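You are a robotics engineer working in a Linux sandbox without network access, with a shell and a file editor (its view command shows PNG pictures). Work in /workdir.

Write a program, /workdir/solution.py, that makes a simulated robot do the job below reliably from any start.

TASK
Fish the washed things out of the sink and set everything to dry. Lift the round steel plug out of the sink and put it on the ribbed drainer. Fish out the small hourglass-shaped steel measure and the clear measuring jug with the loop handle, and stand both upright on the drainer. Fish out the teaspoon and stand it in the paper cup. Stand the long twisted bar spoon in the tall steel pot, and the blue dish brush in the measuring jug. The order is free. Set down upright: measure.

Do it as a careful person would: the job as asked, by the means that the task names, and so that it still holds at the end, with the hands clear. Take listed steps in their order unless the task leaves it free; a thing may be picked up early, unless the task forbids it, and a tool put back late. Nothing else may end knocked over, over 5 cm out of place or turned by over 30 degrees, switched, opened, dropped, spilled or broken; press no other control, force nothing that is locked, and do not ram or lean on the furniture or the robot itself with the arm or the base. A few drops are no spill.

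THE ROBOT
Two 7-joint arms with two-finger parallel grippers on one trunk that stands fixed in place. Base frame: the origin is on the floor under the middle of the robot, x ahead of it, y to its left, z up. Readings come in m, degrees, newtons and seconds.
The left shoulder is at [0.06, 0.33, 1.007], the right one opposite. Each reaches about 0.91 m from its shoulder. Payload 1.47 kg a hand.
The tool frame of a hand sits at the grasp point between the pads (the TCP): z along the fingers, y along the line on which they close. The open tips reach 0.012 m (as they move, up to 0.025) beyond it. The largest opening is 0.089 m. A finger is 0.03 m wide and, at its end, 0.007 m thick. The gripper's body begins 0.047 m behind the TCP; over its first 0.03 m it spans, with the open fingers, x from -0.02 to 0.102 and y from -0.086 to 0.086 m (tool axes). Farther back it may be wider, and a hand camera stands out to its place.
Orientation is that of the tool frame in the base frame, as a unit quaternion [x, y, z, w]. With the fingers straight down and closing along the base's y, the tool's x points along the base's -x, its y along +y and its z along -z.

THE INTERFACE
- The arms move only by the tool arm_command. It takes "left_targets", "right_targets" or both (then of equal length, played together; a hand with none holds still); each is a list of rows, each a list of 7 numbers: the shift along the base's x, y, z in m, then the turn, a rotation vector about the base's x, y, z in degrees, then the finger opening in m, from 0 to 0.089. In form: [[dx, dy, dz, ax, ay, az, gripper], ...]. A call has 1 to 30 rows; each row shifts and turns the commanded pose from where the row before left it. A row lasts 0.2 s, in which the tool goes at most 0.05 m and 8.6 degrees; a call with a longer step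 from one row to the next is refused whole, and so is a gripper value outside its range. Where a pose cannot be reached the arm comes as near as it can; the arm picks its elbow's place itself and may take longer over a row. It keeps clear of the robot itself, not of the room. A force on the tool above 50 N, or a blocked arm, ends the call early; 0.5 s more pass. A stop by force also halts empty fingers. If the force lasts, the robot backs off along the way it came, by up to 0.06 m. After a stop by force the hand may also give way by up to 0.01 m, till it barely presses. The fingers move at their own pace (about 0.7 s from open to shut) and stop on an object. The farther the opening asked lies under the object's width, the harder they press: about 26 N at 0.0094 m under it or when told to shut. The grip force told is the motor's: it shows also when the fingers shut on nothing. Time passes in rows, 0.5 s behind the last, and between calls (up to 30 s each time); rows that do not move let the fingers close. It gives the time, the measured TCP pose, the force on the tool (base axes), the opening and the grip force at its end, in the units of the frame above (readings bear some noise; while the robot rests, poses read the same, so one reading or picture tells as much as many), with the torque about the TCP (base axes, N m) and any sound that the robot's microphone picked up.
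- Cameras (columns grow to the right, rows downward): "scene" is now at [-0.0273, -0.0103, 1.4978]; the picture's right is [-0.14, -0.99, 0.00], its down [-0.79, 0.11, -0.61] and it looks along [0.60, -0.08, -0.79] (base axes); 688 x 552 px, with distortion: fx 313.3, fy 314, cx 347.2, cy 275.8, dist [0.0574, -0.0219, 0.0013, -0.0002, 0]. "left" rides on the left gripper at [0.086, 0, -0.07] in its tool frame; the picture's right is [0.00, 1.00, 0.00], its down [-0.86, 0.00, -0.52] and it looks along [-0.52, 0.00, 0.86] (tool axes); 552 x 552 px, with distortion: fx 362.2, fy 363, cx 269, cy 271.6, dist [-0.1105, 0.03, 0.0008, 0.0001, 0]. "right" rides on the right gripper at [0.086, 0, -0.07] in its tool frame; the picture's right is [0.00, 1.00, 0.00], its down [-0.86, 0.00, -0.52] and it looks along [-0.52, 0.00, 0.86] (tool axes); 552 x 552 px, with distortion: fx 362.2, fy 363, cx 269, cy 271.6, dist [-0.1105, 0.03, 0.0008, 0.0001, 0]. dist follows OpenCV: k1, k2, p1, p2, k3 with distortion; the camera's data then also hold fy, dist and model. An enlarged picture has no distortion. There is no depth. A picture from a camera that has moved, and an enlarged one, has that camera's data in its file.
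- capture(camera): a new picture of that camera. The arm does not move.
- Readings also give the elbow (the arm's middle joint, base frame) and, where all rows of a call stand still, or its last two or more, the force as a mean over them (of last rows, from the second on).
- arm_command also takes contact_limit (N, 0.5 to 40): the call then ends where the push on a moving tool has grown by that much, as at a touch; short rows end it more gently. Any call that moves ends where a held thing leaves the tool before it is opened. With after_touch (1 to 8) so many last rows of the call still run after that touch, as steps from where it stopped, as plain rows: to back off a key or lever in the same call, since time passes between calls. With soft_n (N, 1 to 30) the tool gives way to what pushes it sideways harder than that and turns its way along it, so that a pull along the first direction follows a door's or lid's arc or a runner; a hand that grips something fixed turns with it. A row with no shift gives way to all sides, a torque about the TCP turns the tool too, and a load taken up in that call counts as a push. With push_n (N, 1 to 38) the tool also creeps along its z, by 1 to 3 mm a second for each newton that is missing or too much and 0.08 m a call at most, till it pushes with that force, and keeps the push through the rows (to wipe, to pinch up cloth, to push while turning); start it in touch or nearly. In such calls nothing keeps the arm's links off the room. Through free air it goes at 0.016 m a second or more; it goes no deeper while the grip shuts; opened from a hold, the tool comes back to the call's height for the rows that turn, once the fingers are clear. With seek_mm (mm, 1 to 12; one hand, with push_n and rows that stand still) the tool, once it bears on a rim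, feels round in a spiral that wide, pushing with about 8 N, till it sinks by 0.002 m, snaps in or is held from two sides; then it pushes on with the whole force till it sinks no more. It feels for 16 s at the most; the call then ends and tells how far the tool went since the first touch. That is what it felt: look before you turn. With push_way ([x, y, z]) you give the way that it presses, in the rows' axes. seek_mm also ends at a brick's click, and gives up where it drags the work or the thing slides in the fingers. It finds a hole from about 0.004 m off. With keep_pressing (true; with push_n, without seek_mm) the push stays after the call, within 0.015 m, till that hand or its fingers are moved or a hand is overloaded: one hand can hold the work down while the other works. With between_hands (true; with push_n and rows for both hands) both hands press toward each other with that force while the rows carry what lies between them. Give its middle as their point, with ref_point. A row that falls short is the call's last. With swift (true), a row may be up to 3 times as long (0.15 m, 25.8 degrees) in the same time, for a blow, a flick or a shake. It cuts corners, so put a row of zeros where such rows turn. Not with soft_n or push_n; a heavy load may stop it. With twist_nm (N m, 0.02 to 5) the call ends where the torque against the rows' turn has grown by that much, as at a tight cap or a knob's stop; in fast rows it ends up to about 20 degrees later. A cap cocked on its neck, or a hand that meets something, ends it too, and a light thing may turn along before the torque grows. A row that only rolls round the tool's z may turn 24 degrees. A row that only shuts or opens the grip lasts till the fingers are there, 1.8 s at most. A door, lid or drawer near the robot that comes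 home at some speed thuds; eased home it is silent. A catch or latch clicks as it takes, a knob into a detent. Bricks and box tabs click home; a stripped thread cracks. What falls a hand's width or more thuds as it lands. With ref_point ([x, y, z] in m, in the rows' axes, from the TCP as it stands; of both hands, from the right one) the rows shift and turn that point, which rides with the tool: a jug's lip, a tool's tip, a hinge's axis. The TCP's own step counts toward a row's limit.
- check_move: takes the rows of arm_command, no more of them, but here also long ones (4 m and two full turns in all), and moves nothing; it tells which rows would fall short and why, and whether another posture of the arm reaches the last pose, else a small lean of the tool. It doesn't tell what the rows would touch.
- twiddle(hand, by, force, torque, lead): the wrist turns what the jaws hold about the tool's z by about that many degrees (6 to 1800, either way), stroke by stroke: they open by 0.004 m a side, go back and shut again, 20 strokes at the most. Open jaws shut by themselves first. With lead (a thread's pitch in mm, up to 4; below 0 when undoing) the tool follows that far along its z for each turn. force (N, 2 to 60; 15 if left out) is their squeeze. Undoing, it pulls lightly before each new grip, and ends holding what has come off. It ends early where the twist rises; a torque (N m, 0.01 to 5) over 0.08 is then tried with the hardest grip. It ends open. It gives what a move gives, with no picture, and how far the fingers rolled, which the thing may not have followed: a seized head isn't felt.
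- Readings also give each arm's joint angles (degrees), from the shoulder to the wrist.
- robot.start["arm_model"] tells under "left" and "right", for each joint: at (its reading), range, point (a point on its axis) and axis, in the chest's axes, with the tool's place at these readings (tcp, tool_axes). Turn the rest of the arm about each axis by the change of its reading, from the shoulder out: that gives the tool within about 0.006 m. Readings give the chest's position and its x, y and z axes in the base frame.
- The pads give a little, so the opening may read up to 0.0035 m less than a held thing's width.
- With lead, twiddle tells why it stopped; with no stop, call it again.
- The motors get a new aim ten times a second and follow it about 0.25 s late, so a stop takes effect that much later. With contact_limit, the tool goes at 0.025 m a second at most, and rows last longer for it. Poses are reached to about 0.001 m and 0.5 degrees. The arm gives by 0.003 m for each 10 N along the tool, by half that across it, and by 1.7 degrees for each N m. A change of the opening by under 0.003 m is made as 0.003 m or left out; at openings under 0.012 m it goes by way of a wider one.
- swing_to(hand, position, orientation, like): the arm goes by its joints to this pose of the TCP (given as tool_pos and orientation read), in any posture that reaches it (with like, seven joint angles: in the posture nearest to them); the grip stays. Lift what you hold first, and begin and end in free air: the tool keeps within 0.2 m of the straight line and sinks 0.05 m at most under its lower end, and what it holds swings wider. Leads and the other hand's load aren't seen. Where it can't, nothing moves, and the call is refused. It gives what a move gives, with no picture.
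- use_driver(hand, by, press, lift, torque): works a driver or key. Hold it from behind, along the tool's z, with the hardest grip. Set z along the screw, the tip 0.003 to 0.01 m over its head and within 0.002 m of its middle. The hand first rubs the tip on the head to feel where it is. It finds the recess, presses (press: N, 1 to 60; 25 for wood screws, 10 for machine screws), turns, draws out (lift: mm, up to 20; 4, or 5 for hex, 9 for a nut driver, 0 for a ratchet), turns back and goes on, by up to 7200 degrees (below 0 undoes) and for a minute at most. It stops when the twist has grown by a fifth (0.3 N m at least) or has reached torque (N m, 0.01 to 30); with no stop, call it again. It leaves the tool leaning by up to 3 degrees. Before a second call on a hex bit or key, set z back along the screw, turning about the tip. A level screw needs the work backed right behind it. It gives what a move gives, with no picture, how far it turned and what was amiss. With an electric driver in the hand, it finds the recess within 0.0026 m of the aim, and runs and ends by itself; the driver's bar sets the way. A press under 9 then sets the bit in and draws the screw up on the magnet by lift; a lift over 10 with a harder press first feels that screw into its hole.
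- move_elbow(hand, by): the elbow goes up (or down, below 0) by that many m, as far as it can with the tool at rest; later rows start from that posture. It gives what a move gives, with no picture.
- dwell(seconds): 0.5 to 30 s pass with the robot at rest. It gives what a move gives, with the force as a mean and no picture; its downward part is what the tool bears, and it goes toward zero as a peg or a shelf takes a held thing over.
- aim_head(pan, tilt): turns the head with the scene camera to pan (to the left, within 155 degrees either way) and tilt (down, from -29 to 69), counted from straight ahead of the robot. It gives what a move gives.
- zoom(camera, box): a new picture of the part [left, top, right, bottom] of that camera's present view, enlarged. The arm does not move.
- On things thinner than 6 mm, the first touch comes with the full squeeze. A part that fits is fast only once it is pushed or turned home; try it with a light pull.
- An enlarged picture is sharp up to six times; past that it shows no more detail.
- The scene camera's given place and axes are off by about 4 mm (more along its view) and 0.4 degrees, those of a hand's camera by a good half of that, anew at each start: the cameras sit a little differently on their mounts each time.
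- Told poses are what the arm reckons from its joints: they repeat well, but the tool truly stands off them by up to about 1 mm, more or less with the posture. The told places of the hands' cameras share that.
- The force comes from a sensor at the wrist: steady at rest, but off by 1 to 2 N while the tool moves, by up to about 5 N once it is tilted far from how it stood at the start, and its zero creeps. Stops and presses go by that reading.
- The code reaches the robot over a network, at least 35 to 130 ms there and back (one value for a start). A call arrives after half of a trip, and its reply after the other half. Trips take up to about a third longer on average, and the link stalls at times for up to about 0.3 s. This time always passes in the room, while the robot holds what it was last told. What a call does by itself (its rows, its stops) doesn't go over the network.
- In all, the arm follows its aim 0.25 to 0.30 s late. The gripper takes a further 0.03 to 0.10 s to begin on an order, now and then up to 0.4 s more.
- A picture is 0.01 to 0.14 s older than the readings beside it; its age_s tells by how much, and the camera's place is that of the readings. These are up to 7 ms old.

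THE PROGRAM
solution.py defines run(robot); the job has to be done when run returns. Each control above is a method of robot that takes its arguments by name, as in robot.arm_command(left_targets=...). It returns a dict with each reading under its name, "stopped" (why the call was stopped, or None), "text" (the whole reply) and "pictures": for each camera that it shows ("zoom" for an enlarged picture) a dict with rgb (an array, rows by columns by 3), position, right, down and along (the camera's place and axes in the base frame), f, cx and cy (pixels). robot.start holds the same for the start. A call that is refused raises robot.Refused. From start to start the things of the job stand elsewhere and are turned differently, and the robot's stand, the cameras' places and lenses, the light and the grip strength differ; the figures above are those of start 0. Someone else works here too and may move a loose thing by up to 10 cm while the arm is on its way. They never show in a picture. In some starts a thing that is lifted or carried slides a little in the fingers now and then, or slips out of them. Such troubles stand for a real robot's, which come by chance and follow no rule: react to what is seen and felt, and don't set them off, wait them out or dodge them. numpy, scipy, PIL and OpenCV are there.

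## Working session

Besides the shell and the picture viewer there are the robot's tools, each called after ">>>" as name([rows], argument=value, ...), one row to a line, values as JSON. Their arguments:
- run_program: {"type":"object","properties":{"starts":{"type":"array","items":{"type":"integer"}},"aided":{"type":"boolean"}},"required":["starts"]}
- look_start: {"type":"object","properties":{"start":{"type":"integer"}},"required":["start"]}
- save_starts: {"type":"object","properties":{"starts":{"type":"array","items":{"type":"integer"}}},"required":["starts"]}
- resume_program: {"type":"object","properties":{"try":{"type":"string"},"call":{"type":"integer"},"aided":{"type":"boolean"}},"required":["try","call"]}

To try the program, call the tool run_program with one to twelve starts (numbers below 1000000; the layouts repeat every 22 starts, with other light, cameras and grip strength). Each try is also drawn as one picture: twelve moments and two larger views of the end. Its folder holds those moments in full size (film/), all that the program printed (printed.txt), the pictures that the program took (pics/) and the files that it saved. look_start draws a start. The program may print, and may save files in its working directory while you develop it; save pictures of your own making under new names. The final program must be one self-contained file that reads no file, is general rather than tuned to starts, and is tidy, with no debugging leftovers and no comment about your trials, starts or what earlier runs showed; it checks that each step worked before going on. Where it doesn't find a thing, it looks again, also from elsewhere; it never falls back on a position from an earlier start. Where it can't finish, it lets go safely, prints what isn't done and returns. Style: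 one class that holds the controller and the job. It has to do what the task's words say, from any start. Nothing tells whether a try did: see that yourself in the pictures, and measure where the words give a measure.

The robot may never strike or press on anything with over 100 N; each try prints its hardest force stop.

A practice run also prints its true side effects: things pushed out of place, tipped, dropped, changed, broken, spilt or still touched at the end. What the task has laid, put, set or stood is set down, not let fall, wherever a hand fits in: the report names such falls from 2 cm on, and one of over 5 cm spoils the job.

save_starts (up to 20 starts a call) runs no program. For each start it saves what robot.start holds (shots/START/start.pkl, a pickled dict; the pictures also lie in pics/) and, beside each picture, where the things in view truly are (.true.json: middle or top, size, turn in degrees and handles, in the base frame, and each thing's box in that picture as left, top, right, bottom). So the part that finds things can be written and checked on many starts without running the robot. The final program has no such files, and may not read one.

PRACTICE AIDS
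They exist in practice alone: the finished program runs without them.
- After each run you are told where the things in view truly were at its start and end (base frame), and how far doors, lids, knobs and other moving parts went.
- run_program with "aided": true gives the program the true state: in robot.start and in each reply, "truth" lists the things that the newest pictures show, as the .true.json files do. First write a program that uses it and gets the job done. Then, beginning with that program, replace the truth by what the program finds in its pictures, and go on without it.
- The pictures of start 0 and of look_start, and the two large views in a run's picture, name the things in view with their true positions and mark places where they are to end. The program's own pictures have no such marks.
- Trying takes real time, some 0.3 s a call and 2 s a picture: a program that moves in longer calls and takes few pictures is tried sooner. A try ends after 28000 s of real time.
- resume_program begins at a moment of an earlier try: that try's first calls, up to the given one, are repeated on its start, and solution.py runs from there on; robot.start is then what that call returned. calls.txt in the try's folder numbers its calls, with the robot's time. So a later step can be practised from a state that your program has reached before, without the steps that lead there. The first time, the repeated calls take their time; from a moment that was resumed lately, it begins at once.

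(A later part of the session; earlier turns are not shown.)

```bash
cd /workdir; cat src/h_plan.py
```

```text
    # ---------------------------------------------------------------- planning

    def ground(self, place):
        """Height of the surface under a place."""
        local = (place - self.sink[:3, 3]) @ self.sink[:3, :3]
        return FLOOR if outside_box(local[:2] - BASIN_MIDDLE, BASIN_HALF, 0.05) < 0.01 else DRAINER

    def stands_in(self, name, poses):
        """Whether a long thing at each of the poses stands in its holder."""
        body = SHAPES[HOLDER[name]][0]
        places = carry(np.linalg.inv(self.things[HOLDER[name]]) @ poses, BALLS[name][:, :3])
        within = (cone_distance(places, [body]) < 0.004) | (places[..., 2] > body[1][2] - 0.004)
        return within.all(-1) & (np.abs((places[..., 2] - BALLS[name][:, 3]).min(-1) - 0.006) < 0.013)

    def settled(self, name):
        """Whether a thing is where it is to end."""
        if name not in self.things or name == self.held():
            return False
        if name in HOLDER:
            return self.settled(HOLDER[name]) and self.stands_in(name, self.things[name])
        local = np.linalg.inv(self.sink) @ self.things[name]
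        on_drainer = outside_box(local[:2, 3], DRAINER_HALF, 0.03) < -SHAPES[name][0][2]
        return name not in ORDER or on_drainer and (name == 'plug' or local[2, 2] > 0.9)

    @staticmethod
    def low_grips(axes, spots, level, width):
        """Tool poses that put the lowest corner of the shut fingers on a level, with the pads round the spots."""
        reach = finger_reach(width)
        corners = np.array([(x, y, reach - 0.002) for x in (-0.013, 0.013) for y in np.array([-1, 1]) * (width / 2 + 0.005)])
        side = -0.011 * np.clip(axes[:, 2, 0] / 0.06, -1, 1)
        places = spots - axes[:, :, 0] * side[:, None] - axes[:, :, 2] * (reach - 0.004)
        places[:, 2] = level + 0.002 - (corners @ axes[:, 2].T).min(0)
        return frame(axes, places)

    def grips(self, name, pose, any_way=False):
        """Tool poses that grip a thing, and what speaks against each."""
        place = pose[:3, 3]
        if name in HOLDER:
            along = (-0.03, -0.012, 0.005) if any_way and name == 'teaspoon' else HANDLES[name]
            tilts = (-30, -15, -4, 15, 30) if any_way else (-18, -4, 15, 30, 42, 52)
            x, tilt, roll, flip = grid(along, tilts, (0, -10, 10, -20, 20), (0, 180))
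            most = {'teaspoon': 10 * (x > -0.02), 'bar spoon': 0, 'brush': 10 + 10 * any_way}[name]
            x, tilt, roll, flip = (values[np.abs(roll) <= most] for values in (x, tilt, roll, flip))
            heading = about(Z, np.degrees(np.arctan2(pose[1, 0], pose[0, 0])))
            axes = heading @ about(X, roll) @ about(Y, -tilt) @ DOWN @ about(Z, flip)
            spots = carry(pose, np.stack([x, 0 * x, 0 * x + SHAPES[name][0][0][2]], 1))
            level = self.ground(place) + (0.002 if name == 'brush' else 0)
            price = (roll / 8) ** 2 + (np.abs(tilt) / 45 if any_way else ((tilt - 25) / 55) ** 2)
            return self.low_grips(axes, spots, level, GRIP_WIDTH[name]), price + 20 * np.abs(x - along[0])
        if name == 'jug':
            round_rim, tilt, flip, depth = grid([a * s for a in (45, 65, 90, 110, 130) for s in (-1, 1)],
                                                (0, -20, 20, -35, 35), (0, 180), (0.016, 0.004))
            at_rim = pose @ frame(about(Z, round_rim)) @ frame(about(Z, np.array(-90.0)), (0.056, 0, 0.145))
            axes = about(X, np.array(-3.6)) @ about(Y, tilt) @ DOWN @ about(Z, flip)
            price = (tilt / 35) ** 2 + 0.3 * ((np.abs(round_rim) - 80) / 45) ** 2 + 80 * (0.016 - depth)
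            return at_rim @ frame(axes, depth[:, None] * axes[:, :, 2]), price
        heading, tilt, depth = grid(range(0, 360, 30), (0, -15, 15, -30, 30, -42, 42),
                                    (0,) if name == 'plug' else (0.006, -0.002, -0.01))
        axes = about(Z, heading) @ about(Y, tilt) @ DOWN
        if name == 'plug':
            return self.low_grips(axes, np.tile(place, (len(axes), 1)), place[2] + 0.012, 0.018), (tilt / 25) ** 2
        return frame(axes, place + 0.088 * Z + depth[:, None] * axes[:, :, 2]), (tilt / 35) ** 2 + 80 * (0.006 - depth)

    @staticmethod
    def tightness(room):
        return 1.5 * (np.maximum(0.03 - room, 0) / 0.02) ** 2 + np.where(room < 0.001, np.inf, 1000 * np.maximum(0.005 - room, 0))

    def picks(self, name, hand, grips, price, opening):
        """Ways for a hand to come to the grips, best first: cost, posture before the approach, and which grip."""
        q, index = self.postures(hand, grips)
        if not len(q):
            return []
        room = self.clearance(hand, q, opening, near=name, alone=True)
        cost = price[index] + self.strain(q)
        best = cheapest(cost + self.tightness(room), 80)
        if not len(best):
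            return []
        q, index, room, cost = q[best], index[best], room[best], cost[best]
        there = grips[index]
        before, on_way = self.along_line(hand, q, shifted(there, -0.09 * there[:, :3, 2]), opening=opening,
                                         near=name, alone=True)
        _, on_lift = self.along_line(hand, q, shifted(there, 0.05 * Z), opening=min(opening, GRIP_WIDTH[name]),
                                     near=name, alone=True)
        waiting = self.clearance(hand, before, opening, alone=True)
        cost += self.tightness(np.minimum.reduce([room, on_way, on_lift, waiting])) + 0.5 * self.strain(before)
        return [(cost[i], before[i], index[i]) for i in cheapest(cost)]

    def spacings(self, name, poses, level):
        """How far a thing at each of the poses keeps from each other thing on its level, seen from above."""
        places = carry(poses, BALLS[name][:, :3])[..., :2]
        return {other: ball_gaps(places, BALLS[name][:, 3], carry(pose, BALLS[other][:, :3])[:, :2], BALLS[other][:, 3])
                for other, pose in self.things.items() if other != name and self.ground(pose[:3, 3]) == level}

    def crowding(self, name, poses, level):
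        """What speaks against each of the poses for a thing on a level: edges, the drain and other things near it."""
        middle, half = (BASIN_MIDDLE, BASIN_HALF) if level == FLOOR else (np.zeros(2), DRAINER_HALF)
        places, radii = carry(np.linalg.inv(self.sink) @ poses, BALLS[name][:, :3])[..., :2], BALLS[name][:, 3]
        inside = (np.minimum(-outside_box(places - middle, half, 0.03), norm(places - DRAIN) - 0.025) - radii).min(1)
        price = np.where(inside < 0.025, np.inf, 20 * np.maximum(0.06 - inside, 0))
        for other, apart in self.spacings(name, poses, level).items():
            wanted = 0.09 if self.settled(CONTENT.get(other, other)) else 0.13
            price += np.where(apart < 0.025, np.inf, (np.maximum(wanted - apart, 0) / 0.06) ** 2)
        return price

    def free_spots(self, name, attitude, level):
        """Poses for a thing on free parts of the drainer or the basin's floor, and what speaks against each."""
        x, y, heading = grid(np.arange(-0.2, 0.21, 0.025), np.arange(-0.175, 0.18, 0.025), range(0, 360, 30))
        poses = self.middle(level) @ frame(about(Z, heading), np.stack([x, y, 0 * x], 1)) @ attitude
        price = self.crowding(name, poses, level)
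        return poses[np.isfinite(price)], price[np.isfinite(price)]

    def leaning_places(self, name):
        """Poses for a long thing in its holder, foot to one side and shaft near the rim on the other."""
        holder = HOLDER[name]
        (_, _, bottom), _, narrow, _ = HOLLOWS[holder][0]
        (_, _, top), wide = SHAPES[holder][0][1], SHAPES[holder][0][3] - 0.003
        balls = BALLS[name]
        bearing, spin, play, short = grid(range(0, 360, 30), range(0, 360, 45), (0.007, 0.013, 0.019),
                                          (0, 0.008) if name == 'teaspoon' else (0,))
        lean = np.full(len(spin), 20.0)
        for _ in range(4):
            axes = about(Y, 90 + lean) @ about(X, spin)
            places = balls[:, :3] @ axes.transpose(0, 2, 1)
            rise = bottom + short - (places[..., 2] - balls[:, 3]).min(1)
            height = places[..., 2] + rise[:, None]
            foot, at_rim = height < 0.05, np.exp(-((height - top) / 0.02) ** 2)
            middle = (places[..., 1] * foot).sum(1) / foot.sum(1)
            radius = narrow + (wide - narrow) * height / top - play[:, None] - balls[:, 3]
            chord = np.sqrt(np.maximum(radius ** 2 - (places[..., 1] - middle[:, None]) ** 2, 0))
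            shift = np.where(foot, -chord - places[..., 0], -1).max(1)
            spare = ((chord - places[..., 0] - shift[:, None]) * at_rim).sum(1) / at_rim.sum(1)
            lean = lean + np.degrees(spare / top) * 0.8
        poses = frame(about(Z, bearing), self.things[holder][:3, 3]) @ frame(axes, np.stack([shift, -middle, rise], 1))
        return poses, 50 * (play - 0.007) + 50 * short

    def destinations(self, name):
        """Where a thing may end: poses, their price, the shift to over each, and what it may touch there."""
        if name not in HOLDER:
            poses, price = self.free_spots(name, frame(), DRAINER)
            return poses, price, np.tile(0.06 * Z, (len(poses), 1)), True
        (poses, price), holder = self.leaning_places(name), HOLDER[name]
        foot = carry(poses, BALLS[name][np.argmax(BALLS[name][:, 0]), None, :3])[:, 0]
        rise = (self.things[holder][:3, 3] - foot) * (0.7, 0.7, 0) + (SHAPES[holder][0][1][2] + 0.03) * Z
        return poses, price, rise, holder

    def stopovers(self, name):
        """Like destinations, for laying a thing down where a better grip can take it on; the price includes that."""
        pose = self.things[name]
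        attitude = frame(pose[:3, :3], (0, 0, pose[2, 3] - self.ground(pose[:3, 3])))
        poses, price = (np.concatenate(parts) for parts in
                        zip(*(self.free_spots(name, attitude, level) for level in (DRAINER, FLOOR))))
        best = cheapest(price + 2 * self.random.random(len(price)), 500)
        poses, price, onward = poses[best], price[best], price[best] + 20
        grips, flaws = self.grips(name, pose)
        destinations = self.destinations(name)
        del self.things[name]
        for hand, i in product(HANDS, cheapest(flaws + 0.3 * self.random.random(len(flaws)), 10)):
            grip = np.linalg.inv(pose) @ grips[i]
            for putting, *_ in self.puts(name, hand, grip, destinations)[:1]:
                for cost, _, spot in self.picks(name, hand, poses @ grip, price, APPROACH_OPENING[name]):
                    onward[spot] = min(onward[spot], cost + flaws[i] + putting)
        self.things[name] = pose
        return poses, onward, np.tile(0.06 * Z, (len(poses), 1)), True

    def puts(self, name, hand, grip, places):
        """Ways to put a gripped thing on one of the places, best first.

        Each gives its cost, the posture over the place, and the thing's pose there and at the place.
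        """
        (poses, price, rise, near), load, width = places, (name, np.linalg.inv(grip)), GRIP_WIDTH[name]
        tools = poses @ grip
        stretch = np.maximum(np.abs(norm(self.wrists(hand, tools)) - 0.48) - 0.14, 0)
        likely = cheapest(price + (stretch / 0.05) ** 2 + 0.5 * self.random.random(len(price)), 300)
        q, index = self.postures(hand, tools[likely])
        if not len(q):
            return []
        index = likely[index]
        room = self.clearance(hand, q, width + 0.012, load, near, alone=True)
        cost = price[index] + self.strain(q)
        best = cheapest(cost + self.tightness(room), 40)
        if not len(best):
            return []
        q, index, room, cost = q[best], index[best], room[best], cost[best]
        there = tools[index]
        above, on_way = self.along_line(hand, q, shifted(there, rise[index]), opening=width, load=load, near=near, alone=True)
        _, leaving = self.along_line(hand, q, self.way_out(name, there), opening=width + 0.016, near=name, alone=True)
        waiting = self.clearance(hand, above, width, load, alone=True)
        cost += self.tightness(np.minimum.reduce([room, on_way, leaving, waiting + 0.005])) + 0.5 * self.strain(above)
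        return [(cost[i], above[i], shifted(poses[index[i]], rise[index[i]]), poses[index[i]]) for i in cheapest(cost)]

    @staticmethod
    def way_out(name, tools):
        return shifted(tools, -0.07 * tools[..., :3, 2] + (0.015 if name in HOLDER else 0) * Z)

    def plan(self, name, aim):
        """The cheapest way to move a thing to its end or to a stopover."""
        places = self.destinations(name) if aim == 'end' else self.stopovers(name)
        grips, price = self.grips(name, self.things[name], aim != 'end')
        best = Move(np.inf, name, aim, None, None, None, places)
        for hand in HANDS:
            tried = []
            for cost, before, index in self.picks(name, hand, grips, price + 3 * (aim != 'end'), APPROACH_OPENING[name]):
                grip = np.linalg.inv(self.things[name]) @ grips[index]
                if cost >= best.cost or len(tried) == 10:
                    break
                if all(norm(gap(grip, other)[1]) > 0.15 for other in tried):
                    tried.append(grip)
                    for putting, *_ in self.puts(name, hand, grip, places)[:1]:
                        if cost + putting < best.cost:
                            best = Move(cost + putting, name, aim, hand, before, grip, places)
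        return best

    def plan_drag(self, name):
        """The cheapest way to draw a spoon into the open; the move's places are the shift."""
        pose = self.things[name]
        level = self.ground(pose[:3, 3])
        heading, tilt = grid(range(0, 360, 15), (-42, -30, -15, 15, 30, 42))
        bowl = np.tile(pose[:3, 3] + BOWLS[name] * pose[:3, 0], (len(tilt), 1))
        touches = self.low_grips(about(Z, heading) @ about(Y, tilt) @ DOWN, bowl, level + 0.004, 0)
        bearing, length = grid(range(0, 360, 15), (0.05, 0.08, 0.11))
        shifts = about(Z, bearing)[:, :, 0] * length[:, None]
        price = 10 + 20 * (0.11 - length) + self.crowding(name, shifted(pose, shifts), level)
        for share in (0.2, 0.4, 0.6, 0.8):
            for other, apart in self.spacings(name, shifted(pose, share * shifts), level).items():
                price[apart < min(0.015, self.spacings(name, pose, level)[other])] = np.inf
        best = Move(np.inf, name, 'drag', None, None, None, None)
        for hand in HANDS:
            for cost, before, index in self.picks(name, hand, touches, (tilt / 45) ** 2, 0)[:4]:
                how = {'opening': 0, 'near': name, 'alone': True}
                q, _ = self.along_line(hand, before[None], touches[index, None], **how)
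                _, room = self.along_line(hand, np.tile(q, (len(shifts), 1)), shifted(touches[index], shifts), **how)
                costs = cost + price + self.tightness(room)
                if costs.min() < best.cost:
                    grip = np.linalg.inv(pose) @ touches[index]
                    best = Move(costs.min(), name, 'drag', hand, before, grip, shifts[costs.argmin()])
        return best

    def next_move(self, names):
        """The first easy move among the things, or else the cheapest of all."""
        moves = []
        for aim, worth_it, easy in (('end', 0, 5), ('stopover', 7, 9), ('drag', 12, 0)):
            for name in names:
                hard = all(move.cost > worth_it for move in moves if move.name == name)
                if aim == 'end' or hard and self.laid_aside[name] < 3 and (aim != 'drag' or name in BOWLS):
                    moves.append(self.plan_drag(name) if aim == 'drag' else self.plan(name, aim))
                    if moves[-1].cost < easy:
                        return moves[-1]
        return min(moves, key=lambda move: move.cost)
```

```bash
cd /workdir; cat src/j_job.py dev_common.py dev.py ds.py sub.py off_plan.py
```

```text
    # ---------------------------------------------------------------- handling

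    def feel_down(self, hand, goal, beyond):
        """Goes to just over a pose, then down till it touches, at most so far beyond; tells if it touched."""
        if self.glide(hand, shifted(goal, 0.006 * Z), step=0.005, touch=5):
            return True
        return self.glide(hand, shifted(goal, -beyond * Z), step=0.001, touch=3)

    def reach(self, move, opening):
        """Brings the fingers down to a thing, making sure on the way that it is still there."""
        name, hand = move.name, move.hand
        self.park(self.other(hand))
        self.set_fingers(hand, opening)
        self.swing(hand, move.before)
        self.way_back[hand], place = self.tool(hand), self.things[name][:3, 3]
        self.check(self.glance(hand, place), [name], place)
        goal = self.things[name] @ move.grip
        self.glide(hand, shifted(goal, -0.035 * goal[:3, 2]), step=0.015)
        self.check(self.glance(hand, place), [name])
        goal = self.things[name] @ move.grip
        self.unsure.add(name)
        touched = self.feel_down(hand, goal, 0.004) if name in BOWLS else self.glide(hand, goal, step=0.005, touch=5)
        if touched and self.short_of(hand, goal) > 0.009:
            raise RuntimeError(f'the fingers met something before the {name}')

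    def holds(self, hand, name):
        return max(GRIP_WIDTH[name] - 0.012, 0.0015) < self.width(hand) < GRIP_WIDTH[name] + 0.01

    def take(self, move):
        name, hand = move.name, move.hand
        self.reach(move, APPROACH_OPENING[name])
        self.set_fingers(hand, 0)
        if not self.holds(hand, name):
            self.set_fingers(hand, APPROACH_OPENING[name])
            raise RuntimeError(f'the grip missed the {name}')
        self.unsure.remove(name)
        self.load[hand], self.move = (name, np.linalg.inv(self.tool(hand)) @ self.things[name]), move
        self.way_back[hand] = shifted(self.tool(hand), 0.05 * Z)
        self.glide(hand, self.way_back[hand], step=0.01)
        self.way_back[hand] = None

    def drag(self, move):
        """Draws a spoon out into the open with a finger tip in its bowl."""
        self.reach(move, 0)
        rows = [[0] * 7] * 2 + [[*map(float, move.places / 15), 0, 0, 0, 0]] * 15
        self.way_back[move.hand] = shifted(self.tool(move.hand), move.places + 0.04 * Z)
        self.call('arm_command', **{move.hand + '_targets': rows}, push_n=3, push_way=[0, 0, -1])
        self.laid_aside[move.name] += 1
        self.back_off(move.hand)

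    def inspect_load(self, hand, views):
        """Sees how the load sits in the fingers, with the other hand too if need be; gives how far it has slid."""
        (name, held), tool, other = self.load[hand], self.tool(hand), self.other(hand)
        if not self.holds(hand, name):
            raise RuntimeError(f'the {name} is no longer in the fingers')
        pose, score = follow(views, name, tool @ held, IN_FINGERS, self.random, tool)
        if score < SHOWN or displacement(name, pose, tool @ held) > 0.012:
            side = unit(tool[:3, 1] * (1, 1, 0))
            side *= np.sign(side @ (self.arms[other]['point'][0] - pose[:3, 3]))
            if self.vantage(pose[:3, 3], 0.4, side + 0.8 * Z, [other]):
                views.append(self.snap(other, views[0].level))
                self.park(other)
                pose, score = follow(views, name, tool @ held, IN_FINGERS, self.random, tool)
        if score > SHOWN:
            self.load[hand] = name, np.linalg.inv(tool) @ pose
        return displacement(name, self.load[hand][1], held)

    def put(self, hand):
        """Sets the load down where it is to go, or else where it can be taken up anew."""
        name, final = self.load[hand][0], self.move.aim == 'end'
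        holder = [HOLDER[name]] if final and name in HOLDER else []
        self.park(self.other(hand))
        for _ in range(3):
            places = self.destinations(name) if final else self.move.places
            options = set(holder) <= set(self.things) and self.puts(name, hand, np.linalg.inv(self.load[hand][1]), places)
            if not options:
                self.move = self.move._replace(aim='stopover', places=self.stopovers(name))
                raise RuntimeError(f'no place for the {name} with this grip')
            _, above, hover, pose = options[0]
            self.swing(hand, above)
            views, before = self.glance(hand, pose[:3, 3]), dict(self.things)
            slid = self.inspect_load(hand, views)
            self.check(views, holder, pose[:3, 3])
            if slid < 0.008:
                break
        rise = (hover - pose)[:3, 3]
        pose = shifted(pose, sum((self.things[other] - before[other])[:3, 3] for other in holder))
        goal = pose @ np.linalg.inv(self.load[hand][1])
        self.way_back[hand] = shifted(goal, rise)
        self.glide(hand, self.way_back[hand], step=0.01)
        if not self.glide(hand, shifted(goal, 0.2 * rise), step=0.01, touch=5):
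            self.feel_down(hand, goal, 0.002 if holder == ['cup'] else 0.012)
        if self.short_of(hand, goal) > 0.03:
            self.unsure.update(holder)
            raise RuntimeError(f'the {name} met something on its way down')
        self.things[name], self.load[hand], self.looked_over = pose, None, False
        self.trusted.discard(name)
        self.laid_aside[name] += not final
        self.way_back[hand] = self.way_out(name, self.tool(hand))
        self.set_fingers(hand, GRIP_WIDTH[name] + 0.018)
        self.glide(hand, self.way_back[hand], step=0.01)
        self.way_back[hand] = self.tool(hand)
        self.check(self.glance(hand, pose[:3, 3]), holder + [name], leeway=0.015)
        self.way_back[hand] = None

    def back_off(self, hand):
        """Takes a hand from among the things, the way it came and then upwards."""
        if self.way_back[hand] is None:
            return
        goal, self.way_back[hand] = self.way_back[hand], None
        self.glide(hand, goal, step=0.01, touch=12)
        if not self.load[hand]:
            goals = shifted(self.tool(hand), np.outer((0.16, 0.1, 0.05), Z))
            _, room = self.along_line(hand, np.tile(self.joints(hand), (3, 1)), goals)
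            if room.max() > 0.01:
                self.glide(hand, goals[np.argmax(room > 0.01)])

    # ----------------------------------------------------------------- the job

    def recover(self):
        """Notes a lost load and takes the hands clear."""
        self.call('dwell', seconds=1)
        for hand in HANDS:
            if self.load[hand] and not self.holds(hand, self.load[hand][0]):
                name, held = self.load[hand]
                self.things[name], self.load[hand] = self.tool(hand) @ held, None
                self.unsure |= {other for other, pose in self.things.items()
                                if norm((pose - self.things[name])[:2, 3]) < 0.25}
                if self.way_back[hand] is None:
                    self.way_back[hand] = self.tool(hand)
            self.back_off(hand)

    def step(self):
        """Does what is due next; tells whether there was anything to do."""
        due = [name for name in ORDER if name in self.things and not self.settled(name) and self.tries[name] < 7
               and (name not in HOLDER or self.settled(HOLDER[name]))]
        if self.unsure:
            self.search()
        elif self.held():
            self.put(self.move.hand)
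        elif due:
            move = self.next_move(due)
            self.tries[move.name] += 1
            if not np.isfinite(move.cost):
                self.unsure.update(due)
                self.tries.update(due * 2)
                raise RuntimeError('no way to take up: ' + ', '.join(due))
            (self.drag if move.aim == 'drag' else self.take)(move)
        elif not self.looked_over:
            self.looked_over = True
            self.unsure = set(SHAPES) - set(self.things)
            self.check(self.survey(DRAINER, SURVEY_WAYS[0][:1]), list(filter(self.settled, ORDER)), leeway=0.015)
        else:
            return False
        return True

    def let_go(self, hand):
        """Lowers a load till it touches, opens the fingers and parks the arm."""
        if self.load[hand]:
            tool = self.tool(hand)
            self.glide(hand, shifted(tool, (self.ground(tool[:3, 3]) - tool[2, 3]) * Z), touch=3)
            self.set_fingers(hand, min(self.width(hand) + 0.02, OPEN))
            self.load[hand], self.way_back[hand] = None, tool
        self.back_off(hand)
        self.park(hand)

    def attempt(self, action, *arguments):
        """Gives what an action gives, or None after telling what went wrong."""
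        try:
            return action(*arguments)
        except RuntimeError as setback:
            print('setback:', setback)
            return None

    def run(self):
        self.attempt(self.find_sink)
        for _ in range(60 * (self.sink is not None)):
            outcome = self.attempt(self.step)
            if outcome is None:
                self.attempt(self.recover)
            elif not outcome:
                break
        for hand in HANDS:
            self.attempt(self.let_go, hand)
        left = [name for name in ORDER if name in self.unsure or not self.settled(name)]
        print('not done: ' + ', '.join(left) if left else 'everything is set to dry')


def run(robot):
    SinkJob(robot).run()

import pickle, time
NAMES={'plug':'plug','spirit measure':'measure','measuring jug':'jug','paper cup':'cup','steel pot':'pot','teaspoon':'teaspoon','bar spoon':'bar spoon','dish brush':'brush'}
def truth_poses(truth,out):
    for t in truth or []:
        if t['name']=='steel sink drainer': out['sink']=frame(np.eye(3),[t['top'][0],t['top'][1],0])
        if t['name']=='paper cup' and 'top' in t and 'cup' not in out: out['cup']=frame(np.eye(3),[*t['top'][:2],DRAINER])
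        if t['name']=='spoon pot' and 'pot' not in out: out['pot']=frame(np.eye(3),[*t['top'][:2],DRAINER])
        if t['name'] in NAMES and 'centre' in t:
            n=NAMES[t['name']]; R=about(Z,np.array(t['yaw'])); p=np.array([*t['centre'][:2],t['foot_top_z'][0]])
            if n=='jug': p=p-0.015*R[:,0]
            if n=='brush' and abs(p[2]-DRAINER)<0.005: p[2]=DRAINER
            out[n]=frame(R,p); out['raw '+n]=t
    return out
def resumed(robot,s):
    st=pickle.load(open(f'/workdir/shots/{s}/start.pkl','rb'))
    robot.start={**st,**robot.start}
    np.set_printoptions(precision=4,suppress=True,linewidth=160)
    j=SinkJob(robot)
    for h in HANDS: j.opening[h]=min(OPEN,round(j.width(h),3))
    return j
import traceback,sys
CEN={'jug':[0.015,0,0.0725],'measure':[0,0,0.044],'plug':[0,0,0.0135],'teaspoon':[0,0,0.007],'bar spoon':[0,0,0.0035],'brush':[0,0,0.0195],'cup':[0,0,0.056],'pot':[0,0,0.065]}
_follow=follow
def follow(views,name,believed,spread,random,pivot=None):
    p,s=_follow(views,name,believed,spread,random,pivot)
    DEV.log(f'      follow {name} {"held" if pivot is not None else ""} n{len(views)} s {s:.2f} shift {displacement(name,p,believed)*1000:.1f} err {DEV.err(name,p)} was {DEV.err(name,believed)}'); return p,s
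class Dev(SinkJob):
    def setup(self):
        global DEV; DEV=self
        self.T={}; self.last={}; self.when={}; self.n=0; self.index=[]; self.t0=time.time(); self.busy=None; self.phase=''; self.f=open('log.txt','w'); self.seq=[]
        pickle.dump(self.robot.start,open('start.pkl','wb')); self.note(self.robot.start)
    def log(self,*a): print(f"{self.state['time_s']:6.1f}",*a,file=self.f,flush=True)
    def say(self,*a): self.log(*a); print(f"{self.state['time_s']:.0f}s",*a)
    def err(self,n,P):
        t=self.last.get(n)
        if not t: return '-'
        return f"{np.round((carry(P,np.array([CEN[n]]))[0]-t['centre'])*1000).astype(int)}{'' if self.when[n]>=self.n-2 else '(old)'} tilt {np.degrees(np.arccos(np.clip(P[2,2],-1,1))):.0f}/{t['tilt']:.0f}"
    def note(self,r):
        N=truth_poses(r.get('truth'),{}); self.T.update(N)
        for k,t in N.items():
            if k.startswith('raw '):
                n=k[4:]; o=self.last.get(n); self.last[n]=t; self.when[n]=self.n
                if o and n not in (self.busy,self.held()) and (norm(np.subtract(o['centre'],t['centre']))>0.006 or abs(o['tilt']-t['tilt'])>12):
                    self.say('!! MOVED',n,'in',self.phase,o['centre'],o['yaw'],o['tilt'],'->',t['centre'],t['yaw'],t['tilt'])
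        return N
    def call(self,control,**a):
        r=super().call(control,**a)
        if control=='zoom':
            N=self.note(r); p=r['pictures']['zoom']; cv2.imwrite(f'd{self.n:03d}.png',p['rgb'][...,::-1])
            self.index.append(dict(n=self.n,tag=self.phase,cam=a['camera'],zoom=True,pic={k:v for k,v in p.items() if k!='rgb'},state={k:v for k,v in self.state.items() if k not in('pictures','text','truth','arm_model')},T=dict(self.T),seen=[k[4:] for k in N if k.startswith('raw ')],things=dict(self.things),load=dict(self.load),opening=dict(self.opening),unsure=set(self.unsure),sink=self.sink,head=self.head,mounts=dict(self.mounts)))
            self.log(f'    pic {self.n} {a["camera"]}'); self.n+=1; pickle.dump(self.index,open('index.pkl','wb'))
        elif r.get('stopped') or r.get('sound'): self.log('    stop',control,r.get('stopped'),r.get('sound'),[r[h+'_ft_force'] for h in HANDS])
        return r
    def locate(self,views):
        u=set(self.unsure); super().locate(views)
        for n in u: self.log('   locate',n,'MISSING' if n in self.unsure else self.err(n,self.things[n]),'settled' if self.settled(n) else '', self.last.get(n) if n in self.unsure else '')
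        if not self.unsure and not self.held(): self.busy=None
    def sightings(self,name,views):
        f=super().sightings(name,views); self.log('      sight',name,views[0].level,len(views),'%.2f'%max([s for s,_ in f]+[0])); return f
    def standing(self,name,views):
        s,p=super().standing(name,views); self.log(f'      standing {name} n{len(views)} s {s:.2f} err {self.err(name,p)}'); return s,p
    def search(self): self.phase='search'; self.log('== search',self.unsure); self.seq.append('S'); super().search()
    def next_move(self,names):
        t=time.time(); m=super().next_move(names); self.log('== plan',m.name,m.aim,m.hand,round(m.cost,1),'%.0fs'%(time.time()-t),'real',round(time.time()-self.t0)); self.seq.append(f'{m.name[:3]}:{m.aim[0]}{(m.hand or "-")[0]}'); return m
    def reach(self,move,opening):
        self.phase='reach '+move.name; self.busy=None; super().reach(move,opening); self.busy=move.name
        self.log('   reached',np.round((self.tool(move.hand)-self.things[move.name]@move.grip)[:3,3]*1000,1),'tool tilt %.0f'%np.degrees(np.arccos(-self.tool(move.hand)[2,2])))
    def holds(self,hand,name): self.log('   width',name,self.width(hand),self.state[hand+'_grasp_force']); return super().holds(hand,name)
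    def put(self,hand): self.phase='put '+self.held(); self.log('== put',self.held()); super().put(hand); self.busy=None
    def short_of(self,hand,goal):
        d=super().short_of(hand,goal)
        if sys._getframe(1).f_code.co_name!='glide' or d>0.003: self.log('   short',np.round((self.tool(hand)-goal)[:3,3]*1000,1),'w',self.width(hand))
        return d
    def swing(self,hand,goal):
        t=self.state['time_s']; super().swing(hand,goal); self.log(f"    swing {hand} {self.state['time_s']-t:.1f}s to",self.tool(hand)[:3,3].round(3))
    def inspect_load(self,hand,views):
        s=super().inspect_load(hand,views)
        if s>0.008: self.say('!! slid',self.held(),round(s*1000),self.err(self.held(),self.tool(hand)@self.load[hand][1]))
        return s
    def attempt(self,action,*a):
        try: return action(*a)
        except RuntimeError as e:
            self.say('!! setback',self.phase,':',str(e)[:150]); self.log('   tools',[self.tool(h)[:3,3].round(3) for h in HANDS],[self.width(h) for h in HANDS],self.state.get('sound')); return None
def run(robot):
    np.set_printoptions(precision=3,suppress=True,linewidth=200)
    j=Dev(robot); j.setup()
    try: j.run()
    except Exception: j.say(traceback.format_exc()[-900:])
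    j.say(' '.join(j.seq),'real',round(time.time()-j.t0))
import sys,json,pickle,time,glob,os
os.environ['OMP_NUM_THREADS']='1'; os.environ['OPENBLAS_NUM_THREADS']='1'
exec(''.join(open(f).read() for f in sorted(glob.glob('/workdir/src/[a-j]_*.py')))+open('/workdir/dev_common.py').read())
cv2.setNumThreads(1)
np.set_printoptions(precision=3,suppress=True,linewidth=170)
class Fake:
    class Refused(Exception): pass
    def __init__(s,st): s.start=st
def runs(): return sorted(os.path.dirname(f) for f in glob.glob('/workdir/runs/01[0-4]*/index.pkl'))
def index(r):
    I=pickle.load(open(r+'/index.pkl','rb'))
    for d in I: d['run']=r
    return I
def pic(d,und=True):
    p=dict(d['pic']); p['rgb']=cv2.imread(f"{d['run']}/d{d['n']:03d}.png")[...,::-1].copy()
    if und and p.get('dist') is not None:
        K=np.array([[p['f'],0,p['cx']],[0,p['fy'],p['cy']],[0,0,1]]); K2=K.copy(); K2[0,0]=K2[1,1]=p['f']*(0.97 if p['dist'][0]<0 else 1.03)
        m=cv2.initUndistortRectifyMap(K,np.array(p['dist']),None,K2,p['rgb'].shape[1::-1],cv2.CV_32FC1)
        p['rgb']=cv2.remap(p['rgb'],*m,cv2.INTER_CUBIC,borderMode=cv2.BORDER_REPLICATE); p['f']=K2[0,0]; del p['dist'],p['fy']
    return p
def show(im,f='v/a.png'): cv2.imwrite('/workdir/'+f,np.clip(im[...,::-1] if im.ndim==3 else im,0,255).astype(np.uint8))
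def start_of(r):
    s=int(r.split('start')[-1]); f=r+'/start.pkl'
    return pickle.load(open(f if os.path.exists(f) else f'/workdir/shots/{s if s<26 else s%22}/start.pkl','rb'))
def newjob(r): return SinkJob(Fake(start_of(r)))
def view(j,d,level):
    j.state={**j.state,**d['state']}; v=j.as_view(pic(d),d['cam'],level); v.d=d; return v
def pts(v,E,P):
    p=carry(P,E[:,:3]); t=E[:,3:6]@P[:3,:3].T; s=unit(p-v.pose[:3,3]); fa=(t*s).sum(1,keepdims=True); sq=np.sqrt(np.maximum(1-fa**2,1e-4))
    k=np.clip(E[:,7:8]*fa/sq,-1,1); o=(np.cross(t,s)*np.sign(E[:,6:7])*np.sqrt(1-k*k)+(s-t*fa)*k)/sq; p=p+o*np.abs(E[:,6:7]); t=t+o*E[:,7:8]
    return project(v,p-0.001*t),project(v,p+0.001*t)
def overlay(v,items,size=440,crop=True,pad=1.15):
    A=[pts(v,np.vstack(E) if isinstance(E,list) else E,P) for E,P in items]; a=np.vstack([x[0] for x in A]); b=np.vstack([x[1] for x in A])
    lo,hi=a.min(0),a.max(0); m=(lo+hi)/2; h=(hi-lo).max()/2*pad+4
    if not crop: m=np.array(v.rgb.shape[1::-1])/2; h=m.max()
    s=size/2/h; im=cv2.warpAffine((v.rgb*(0.7+0.3*v.seen[...,None])).astype(np.uint8),np.array([[s,0,size/2-s*m[0]],[0,s,size/2-s*m[1]]]),(size,size),flags=cv2.INTER_CUBIC)
    for k,(a,b) in enumerate(A):
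      for x,y in zip((a-m)*s+size/2,(b-m)*s+size/2):
        if np.abs(x).max()<5000: cv2.line(im,tuple((x*16).astype(int).tolist()),tuple((y*16).astype(int).tolist()),((0,255,0),(255,0,255))[k%2 if len(A)==2 else 0],1,cv2.LINE_AA,4)
    return im
def sheet(ims,cols,f='v/a.png'):
    ims=ims+[ims[0]*0]*(-len(ims)%cols); show(np.vstack([np.hstack(ims[k:k+cols]) for k in range(0,len(ims),cols)]),f)
def label(im,t): cv2.putText(im,t,(3,14),0,0.45,(255,255,0),1); return im
def restore(r):
    I=index(r); j=newjob(r); return I,j
def dview(j,d,level=DRAINER):
    j.sink,j.things,j.unsure,j.mounts,j.head,j.load=d['sink'],dict(d['things']),set(d['unsure']),d['mounts'],d['head'],dict(d['load']); return view(j,d,level)
def crop(v,pts,size=300):
    uv=project(v,pts); lo,hi=uv.min(0),uv.max(0); m=(lo+hi)/2; h=(hi-lo).max()/2*1.1+4; s=size/2/h
    return cv2.warpAffine(v.rgb,np.array([[s,0,size/2-s*m[0]],[0,s,size/2-s*m[1]]]),(size,size),flags=cv2.INTER_CUBIC)
def sub(f,a,b,n=1):
    f='/workdir/src/'+f if '/' not in f else f
    s=open(f).read(); assert s.count(a)>=1,(f,a); assert n==0 or s.count(a)==1,('many',f,a); open(f,'w').write(s.replace(a,b))
def between(f,a,b,new):
    f='/workdir/src/'+f if '/' not in f else f
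    s=open(f).read(); i=s.index(a); j=s.index(b,i) if b else len(s); open(f,'w').write(s[:i]+new+s[j:])
A,B,C,V,E,F,G,H,J='a_head.py b_shapes.py c_helpers.py d_vision.py e_motion.py f_look.py g_see.py h_plan.py j_job.py'.split()
import sys,json,pickle,time,glob,os
os.environ['OMP_NUM_THREADS']='1'; os.environ['OPENBLAS_NUM_THREADS']='1'
exec(''.join(open(f).read() for f in sorted(glob.glob('src/[a-j]_*.py')))+open('dev_common.py').read())
np.set_printoptions(precision=3,suppress=True,linewidth=160)
class Fake:
    class Refused(Exception): pass
    def __init__(s,st): s.start=st
def truth(s):
    T={}
    for k in (s,s+22):
        for c in ('scene','left','right'):
            try: truth_poses(json.load(open(f'shots/{k}/pics/000_{c}.true.json'))['things'],T)
            except FileNotFoundError: pass
    for f in glob.glob(f'runs/01[0-4]_start{s}/index.pkl'):
        T={**[d for d in pickle.load(open(f,'rb')) if d['tag'].startswith('survey')][-1]['T'],**T}
    if 'sink' not in T: T['sink']=frame(np.eye(3),{8:(0.631,0.32,0),14:(0.631,0.32,0)}[s])
    return T
def setup(s):
    j=SinkJob(Fake(pickle.load(open(f'shots/{s}/start.pkl','rb')))); T=truth(s)
    j.sink=T['sink']; j.things={n:T[n] for n in SHAPES if n in T}; j.unsure=set()
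    for h in HANDS: j.state[h+'_joint angles']=np.degrees(PARKED)
    return j
def whole(j):
    out=[]
    for k in range(12):
        names=[n for n in ORDER if n in j.things and not j.settled(n) and (n not in HOLDER or j.settled(HOLDER[n]))]
        if not names: break
        t=time.time(); m=j.next_move(names); n=m.name
        if not np.isfinite(m.cost): out.append(f'FAIL {names}'); break
        if m.aim=='drag':
            out.append(f'{n[:4]}:{m.hand[0]} DRAG {m.cost:.1f} {m.places[:2]}'); j.things[n]=shifted(j.things[n],m.places); j.laid_aside[n]+=1; continue
        ps=j.puts(n,m.hand,m.grip,m.places)
        if not ps: out.append(f'{n} NOPUT'); continue
        p=ps[0]; W=j.things[n]@m.grip; tilt=np.degrees(np.arccos(np.clip(-W[2,2],-1,1))); tilt2=np.degrees(np.arccos(np.clip(-(p[3]@m.grip)[2,2],-1,1)))
        out.append(f"{n[:4]}:{m.hand[0]}{'' if m.aim=='end' else '*B' if p[3][2,3]<0.8 else '*D'} {m.cost:.1f}/{p[0]:.1f} t{tilt:.0f}>{tilt2:.0f} {time.time()-t:.0f}s")
        j.things[n]=p[3]
        if m.aim!='end': j.laid_aside[n]+=1
    return ' | '.join(out)
if __name__=='__main__':
    for s in map(int,sys.argv[1:]): print(s,whole(setup(s)),flush=True)
```

```bash
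cd /workdir; grep -v "pic \|sight" runs/017_start23/log.txt | cut -c1-190 | awk 'NR<=110' | tail -60
```

```text
 128.6    width brush 0.0248 27.7
 130.4 == put brush
 135.4     swing right 5.0s to [0.393 0.345 1.278]
 135.4    width brush 0.0248 28.9
 135.4       follow brush held n2 s 0.65 shift 10.0 err [0 1 1] tilt 114/116 was [-6 -2  0] tilt 112/116
 135.4 !! slid brush 10 [0 1 1] tilt 114/116
 135.4       follow jug  n2 s 0.74 shift 2.8 err [-2 -1  1] tilt 0/0 was [-1  0  1] tilt 0/0
 137.0     swing right 1.6s to [0.388 0.342 1.277]
 137.0    width brush 0.0248 28.3
 137.0       follow brush held n2 s 0.64 shift 1.5 err [0 1 1] tilt 112/115 was [0 2 2] tilt 112/115
 137.0       follow jug  n2 s 0.78 shift 0.3 err [-2 -1  1] tilt 0/0 was [-2 -1  1] tilt 0/0
 150.0     stop arm_command stopped in row 15 (right hand): the force on the tool changed by as much as was asked; the commanded pose now lies on the row's line, as far along as the tool got
 150.0    short [-1.2 -0.3 -5.5] w 0.0248
 153.4       follow jug  n2 s 0.58 shift 14.1 err [-5 -6  1] tilt 0/0 was [-2 -1  1] tilt 0/0
 153.4       standing brush n2 s 1.01 err [-3  0  2] tilt 120/117
 153.4 == plan plug end left 3.1 1s real 331
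 162.4     swing right 9.0s to [ 0.284 -0.486  1.328]
 170.9     swing left 6.5s to [ 0.546 -0.229  0.736]
 170.9       follow plug  n2 s 0.90 shift 2.3 err [-2  0  0] tilt 0/0 was [0 0 0] tilt 0/0
 173.5       follow plug  n2 s 0.87 shift 0.6 err [-2 -1  0] tilt 0/0 was [-2  0  0] tilt 0/0
 176.1    reached [0.1 0.1 0.2] tool tilt 30
 177.5    width plug 0.0208 28.1
 179.3 == put plug
 186.1     swing left 6.8s to [0.728 0.248 0.993]
 186.1    width plug 0.0204 27.0
 186.1       follow plug held n2 s 0.81 shift 52.4 err [29  0 17] tilt 90/0 was [-1 -1  0] tilt 0/0
 190.7     swing right 2.8s to [0.723 0.014 1.17 ]
 193.8     swing right 3.1s to [ 0.283 -0.486  1.328]
 193.8       follow plug held n3 s 0.86 shift 52.6 err [30  3 16] tilt 87/0 was [-1  2 -1] tilt 0/0
 193.8 !! slid plug 53 [31  0 17] tilt 87/0
 193.8       follow measure  n3 s 0.56 shift 1.1 err [-1  1  0] tilt 0/0 was [-1  0  0] tilt 0/0
 193.8 !! setback put plug : no place for the plug with this grip
 193.8    tools [array([0.729, 0.245, 0.994]), array([ 0.283, -0.486,  1.328])] [0.0204, 0.0888] None
 205.5    width plug 0.0204 27.9
 205.5 == put plug
 205.5 !! setback put plug : no place for the plug with this grip
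 205.5    tools [array([0.729, 0.245, 0.994]), array([ 0.284, -0.486,  1.328])] [0.0204, 0.0888] None
 216.6    width plug 0.0204 27.4
 216.6 == put plug
 216.6 !! setback put plug : no place for the plug with this grip
 216.6    tools [array([0.729, 0.245, 0.994]), array([ 0.284, -0.486,  1.328])] [0.0204, 0.0888] None
 227.6    width plug 0.0204 27.9
 227.6 == put plug
 227.6 !! setback put plug : no place for the plug with this grip
 227.6    tools [array([0.729, 0.245, 0.994]), array([ 0.284, -0.486,  1.328])] [0.0204, 0.0888] None
 237.6    width plug 0.0204 27.9
 237.6 == put plug
 237.6 !! setback put plug : no place for the plug with this grip
 237.6    tools [array([0.729, 0.245, 0.994]), array([ 0.284, -0.486,  1.328])] [0.0204, 0.0888] None
 247.8    width plug 0.0204 27.7
 247.8 == put plug
 247.8 !! setback put plug : no place for the plug with this grip
 247.8    tools [array([0.729, 0.245, 0.994]), array([ 0.284, -0.486,  1.328])] [0.0204, 0.0888] None
 258.8    width plug 0.0204 27.3
 258.8 == put plug
 258.8 !! setback put plug : no place for the plug with this grip
 258.8    tools [array([0.729, 0.245, 0.994]), array([ 0.284, -0.486,  1.328])] [0.0204, 0.0888] None
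 269.3    width plug 0.0204 27.6
 269.3 == put plug
 269.3 !! setback put plug : no place for the plug with this grip
```

```bash
cd /workdir; grep -v "pic \|sight" runs/017_start39/log.txt | cut -c1-170 | grep -n "" | awk -F: '$1>60' | grep -v "swing\|width\|short" | head -90
```

```text
63: 210.9       follow plug held n2 s 0.82 shift 1.8 err [ 1  0 -2] tilt 0/0 was [0 0 0] tilt 0/0
64: 210.9       follow pot  n2 s 0.38 shift 0.6 err [1 1 0] tilt 0/0 was [0 1 0] tilt 0/0
65: 210.9       follow brush  n2 s 0.29 shift 2.8 err [-3  0 -1] tilt 0/0 was [ 0  0 -1] tilt 0/0
66: 220.1     stop arm_command stopped in row 11 (right hand): the force on the tool changed by as much as was asked; the commanded pose now lies on the row's line, as far a
68: 223.5       follow plug  n2 s 0.72 shift 0.7 err [1 0 0] tilt 0/0 was [ 0 -1  0] tilt 0/0
69: 223.5 == plan brush end left 0.4 1s real 517
72: 234.4       follow brush  n2 s 0.76 shift 0.9 err [ 0  0 -1] tilt 0/0 was [ 0  0 -1] tilt 0/0
73: 236.4       follow brush  n2 s 0.73 shift 0.2 err [ 0  0 -1] tilt 0/0 was [ 0  0 -1] tilt 0/0
74: 239.0    reached [-1.  -0.3  0. ] tool tilt 4
76: 242.3 == put brush
79: 246.6       follow brush held n2 s 0.70 shift 1.2 err [1 1 1] tilt 66/66 was [0 0 0] tilt 66/66
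80: 246.6       follow jug  n2 s 0.83 shift 1.2 err [ 1 -1  0] tilt 0/0 was [1 0 0] tilt 0/0
81: 258.9     stop arm_command stopped in row 10 (left hand): the force on the tool changed by as much as was asked; the commanded pose now lies on the row's line, as far al
83: 262.4       follow jug  n2 s 0.75 shift 0.9 err [2 0 0] tilt 0/0 was [ 1 -1  0] tilt 0/0
84: 262.4       standing brush n2 s 1.14 err [1 0 0] tilt 63/63
85: 262.4 == plan bar spoon end left 0.4 0s real 599
87: 269.9       follow bar spoon  n2 s 0.87 shift 0.7 err [ 1  1 -1] tilt 0/0 was [ 1  1 -1] tilt 0/0
88: 271.9       follow bar spoon  n2 s 0.76 shift 0.9 err [ 1  0 -1] tilt 0/0 was [ 1  1 -1] tilt 0/0
89: 276.4     stop arm_command stopped in row 8 (left hand): the force on the tool changed by as much as was asked; the commanded pose now lies on the row's line, as far alo
91: 276.4    reached [ 0.3 -0.   0.4] tool tilt 30
93: 279.6 == put bar spoon
96: 283.4       follow bar spoon held n2 s 0.45 shift 5.0 err [-1 -1  5] tilt 66/67 was [ 0 -1  1] tilt 67/67
97: 283.4       follow pot  n2 s 1.03 shift 0.9 err [1 1 0] tilt 0/0 was [0 1 0] tilt 0/0
98: 294.7     stop arm_command stopped in row 9 (left hand): the force on the tool changed by as much as was asked; the commanded pose now lies on the row's line, as far alo
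100: 298.4       follow pot  n2 s 1.02 shift 0.8 err [0 0 0] tilt 0/0 was [1 1 0] tilt 0/0
101: 298.4       standing bar spoon n2 s 0.95 err [6 0 3] tilt 68/62
102: 298.4 == plan teaspoon drag right 10.7 11s real 692
105: 318.9       follow teaspoon  n2 s 0.46 shift 31.3 err [-17   1   0] tilt 0/0 was [ 2 -2  0] tilt 0/0
106: 318.9 !! setback reach teaspoon : not where expected: teaspoon
107: 318.9    tools [array([0.284, 0.486, 1.328]), array([ 0.368, -0.324,  0.728])] [0.0228, 0.0] None
108: 324.7 == search {'teaspoon'}
112: 337.5    locate teaspoon [2 0 0] tilt 0/0  
113: 337.5 == plan teaspoon drag right 10.7 11s real 767
115: 351.7       follow teaspoon  n2 s 0.49 shift 25.9 err [-17  17   0] tilt 0/0 was [2 0 0] tilt 0/0
116: 354.2       follow teaspoon  n2 s 0.46 shift 34.1 err [-13   5   0] tilt 0/0 was [2 0 0] tilt 0/0
117: 359.5     stop arm_command stopped in row 9 (right hand): the force on the tool changed by as much as was asked; the commanded pose now lies on the row's line, as far al
119: 359.5    reached [ 0.2 -0.   0.8] tool tilt 30
120: 367.8 == search {'teaspoon'}
124: 378.6    locate teaspoon [1 0 0] tilt 0/18  
125: 378.6 == plan teaspoon end right 4.7 2s real 855
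127: 387.0       follow teaspoon  n2 s 0.58 shift 2.7 err [0 2 0] tilt 0/18 was [1 0 0] tilt 0/18
128: 388.9       follow teaspoon  n2 s 0.52 shift 1.8 err [-1  1  0] tilt 0/18 was [0 2 0] tilt 0/18
129: 393.4     stop arm_command stopped in row 9 (right hand): the force on the tool changed by as much as was asked; the commanded pose now lies on the row's line, as far al
131: 393.4    reached [-0.3  0.3 -0.2] tool tilt 4
133: 396.7 == put teaspoon
136: 402.9       follow teaspoon held n2 s 0.30 shift 17.4 err [5 7 4] tilt 57/99 was [ 3 -1 -1] tilt 66/99
139: 420.4       follow teaspoon held n3 s 0.45 shift 21.7 err [ 7  1 14] tilt 75/99 was [ 3 -1 -1] tilt 66/99
140: 420.4 !! slid teaspoon 22 [ 7  2 13] tilt 75/99
141: 420.4       follow cup  n3 s 0.89 shift 1.7 err [0 2 0] tilt 0/0 was [1 0 0] tilt 0/0
142: 420.4 !! setback put teaspoon : no place for the teaspoon with this grip
143: 420.4    tools [array([0.283, 0.486, 1.328]), array([0.438, 0.01 , 1.158])] [0.0888, 0.0032] None
145: 432.0 == put teaspoon
148: 441.2       follow teaspoon held n2 s 0.45 shift 35.0 err [-2  0 -1] tilt 22/90 was [ 4 14  2] tilt 0/90
149: 441.2 !! slid teaspoon 35 [-2  0 -1] tilt 22/90
152: 444.8       follow teaspoon held n2 s 0.28 shift 29.2 err [ 2 -8  6] tilt 18/93 was [-2 -2 -1] tilt 0/93
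153: 453.3     stop arm_command stopped in row 16 (right hand): the force on the tool changed by as much as was asked; the commanded pose now lies on the row's line, as far a
155: 456.9       follow teaspoon  n2 s 0.60 shift 28.9 err [1 0 0] tilt 0/18 was [-11  -5   0] tilt 0/18
156: 456.9 !! setback put teaspoon : not where expected: teaspoon
157: 456.9    tools [array([0.283, 0.486, 1.328]), array([ 0.451, -0.341,  0.726])] [0.0888, 0.026] None
158: 461.8 == search {'teaspoon'}
162: 472.9    locate teaspoon [1 1 0] tilt 0/18  
163: 472.9 == plan teaspoon end right 2.7 2s real 1113
165: 480.0       follow teaspoon  n2 s 0.50 shift 2.0 err [1 0 0] tilt 0/18 was [1 1 0] tilt 0/18
166: 481.8       follow teaspoon  n2 s 0.64 shift 1.1 err [ 0 -1  0] tilt 0/18 was [1 0 0] tilt 0/18
167: 486.6     stop arm_command stopped in row 10 (right hand): the force on the tool changed by as much as was asked; the commanded pose now lies on the row's line, as far a
169: 486.6    reached [ 0.  -0.3 -0.1] tool tilt 4
171: 489.6 == put teaspoon
174: 496.9       follow teaspoon held n2 s 0.40 shift 4.2 err [ 4  0 -3] tilt 67/96 was [ 1 -1 -1] tilt 69/96
177: 507.1       follow teaspoon held n3 s 0.40 shift 5.7 err [ 4 -2 -4] tilt 70/96 was [ 0 -1 -2] tilt 69/96
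178: 507.1       follow cup  n3 s 0.89 shift 0.3 err [0 2 0] tilt 0/0 was [0 2 0] tilt 0/0
180: 521.0       follow cup  n2 s 0.33 shift 0.7 err [0 1 0] tilt 0/0 was [0 2 0] tilt 0/0
181: 521.0       standing teaspoon n2 s 0.51 err [-42  -2   9] tilt 98/93
182: 521.0 !! setback put teaspoon : not where expected: cup, teaspoon
183: 521.0    tools [array([0.283, 0.486, 1.329]), array([0.399, 0.078, 1.051])] [0.0888, 0.026] None
184: 525.7 == search {'cup', 'teaspoon'}
188: 533.1       standing teaspoon n3 s 0.74 err [-1  2 -5] tilt 91/93
189: 533.1    locate cup [1 0 0] tilt 0/0 settled 
190: 533.1    locate teaspoon [-1  2 -5] tilt 91/93 settled 
193: 539.5       follow measure  n2 s 0.90 shift 1.1 err [0 1 0] tilt 0/0 was [-1  0  0] tilt 0/0
194: 539.5       follow jug  n2 s 0.74 shift 1.3 err [1 0 0] tilt 0/0 was [2 0 0] tilt 0/0
195: 539.5       follow plug  n2 s 1.11 shift 0.1 err [1 0 0] tilt 0/0 was [1 0 0] tilt 0/0
196: 539.5       standing bar spoon n2 s 0.95 err [-1  0  1] tilt 85/62
197: 539.5       standing brush n2 s 0.98 err [ 0 -1  1] tilt 62/63
198: 539.5       standing teaspoon n2 s 0.67 err [-3  5 -9] tilt 84/93
200: 542.1 S jug:er S mea:er plu:er bru:el bar:el tea:dr S tea:dr S tea:er S tea:er S real 1279
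```

```bash
cd /workdir; for s in 27 40; do echo "=== $s"; grep -B3 -A1 '!!' runs/017_start$s/log.txt | grep -v "pic \|sight\|swing\|tools\|^--" | cut -c1-150; done; echo; grep -B6 -A0 '!! setback' runs/017_start39/log.txt | head -12 | cut -c1-150
```

```text
=== 27
 314.2    reached [-0.7 -0.6 -0.1] tool tilt 15
 315.6    width teaspoon 0.0073 28.0
 317.5 == put teaspoon
 319.3 !! setback put teaspoon : the right arm stopped: stopped (right hand): the held thing left the tool; the commanded pose is now the measured one
=== 40
  75.7       follow measure  n2 s 0.87 shift 15.2 err [ 0 -1  0] tilt 0/0 was [ 0 15  0] tilt 0/0
  75.7 !! setback put measure : not where expected: measure
 282.8       follow teaspoon  n2 s 0.68 shift 9.6 err [-2  6  0] tilt 0/0 was [-1  2  0] tilt 0/0
 282.8 !! setback reach teaspoon : not where expected: teaspoon
 353.5    reached [ 0.5  0.6 -0.4] tool tilt 4
 355.0    width teaspoon 0.008 24.9
 356.7     stop arm_command stopped in row 6 (right hand): the held thing left the tool; the commanded pose is now the measured one None [[-0.2, -0.1,
 356.7 !! setback reach teaspoon : the right arm stopped: stopped in row 6 (right hand): the held thing left the tool; the commanded pose is now the m
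 459.4       follow cup  n2 s 1.20 shift 0.3 err [1 0 0] tilt 0/0 was [ 1 -1  0] tilt 0/0
 459.4       standing teaspoon n2 s 0.44 err [ 1  1 -9] tilt 69/65
 459.4 !! setback put teaspoon : not where expected: teaspoon

  90.4       sight bar spoon 0.895 2 0.46
  97.8     stop arm_command stopped in row 4 (right hand): the force on the tool changed by as much as was asked; the commanded pose now lies on the r
  97.8    short [-0.8 -0.3  6.9] w 0.0069
 101.2     pic 13 right
 101.2     pic 14 scene
 101.2       follow jug  n2 s 0.85 shift 17.7 err [ 1 -1  0] tilt 0/0 was [-6 -3  0] tilt 0/0
 101.2 !! setback put jug : not where expected: jug
--
 298.4 == plan teaspoon drag right 10.7 11s real 692
 314.6     swing left 16.2s to [0.284 0.486 1.328]
 318.9     swing right 2.9s to [ 0.368 -0.324  0.728]
 318.9     pic 50 right
```

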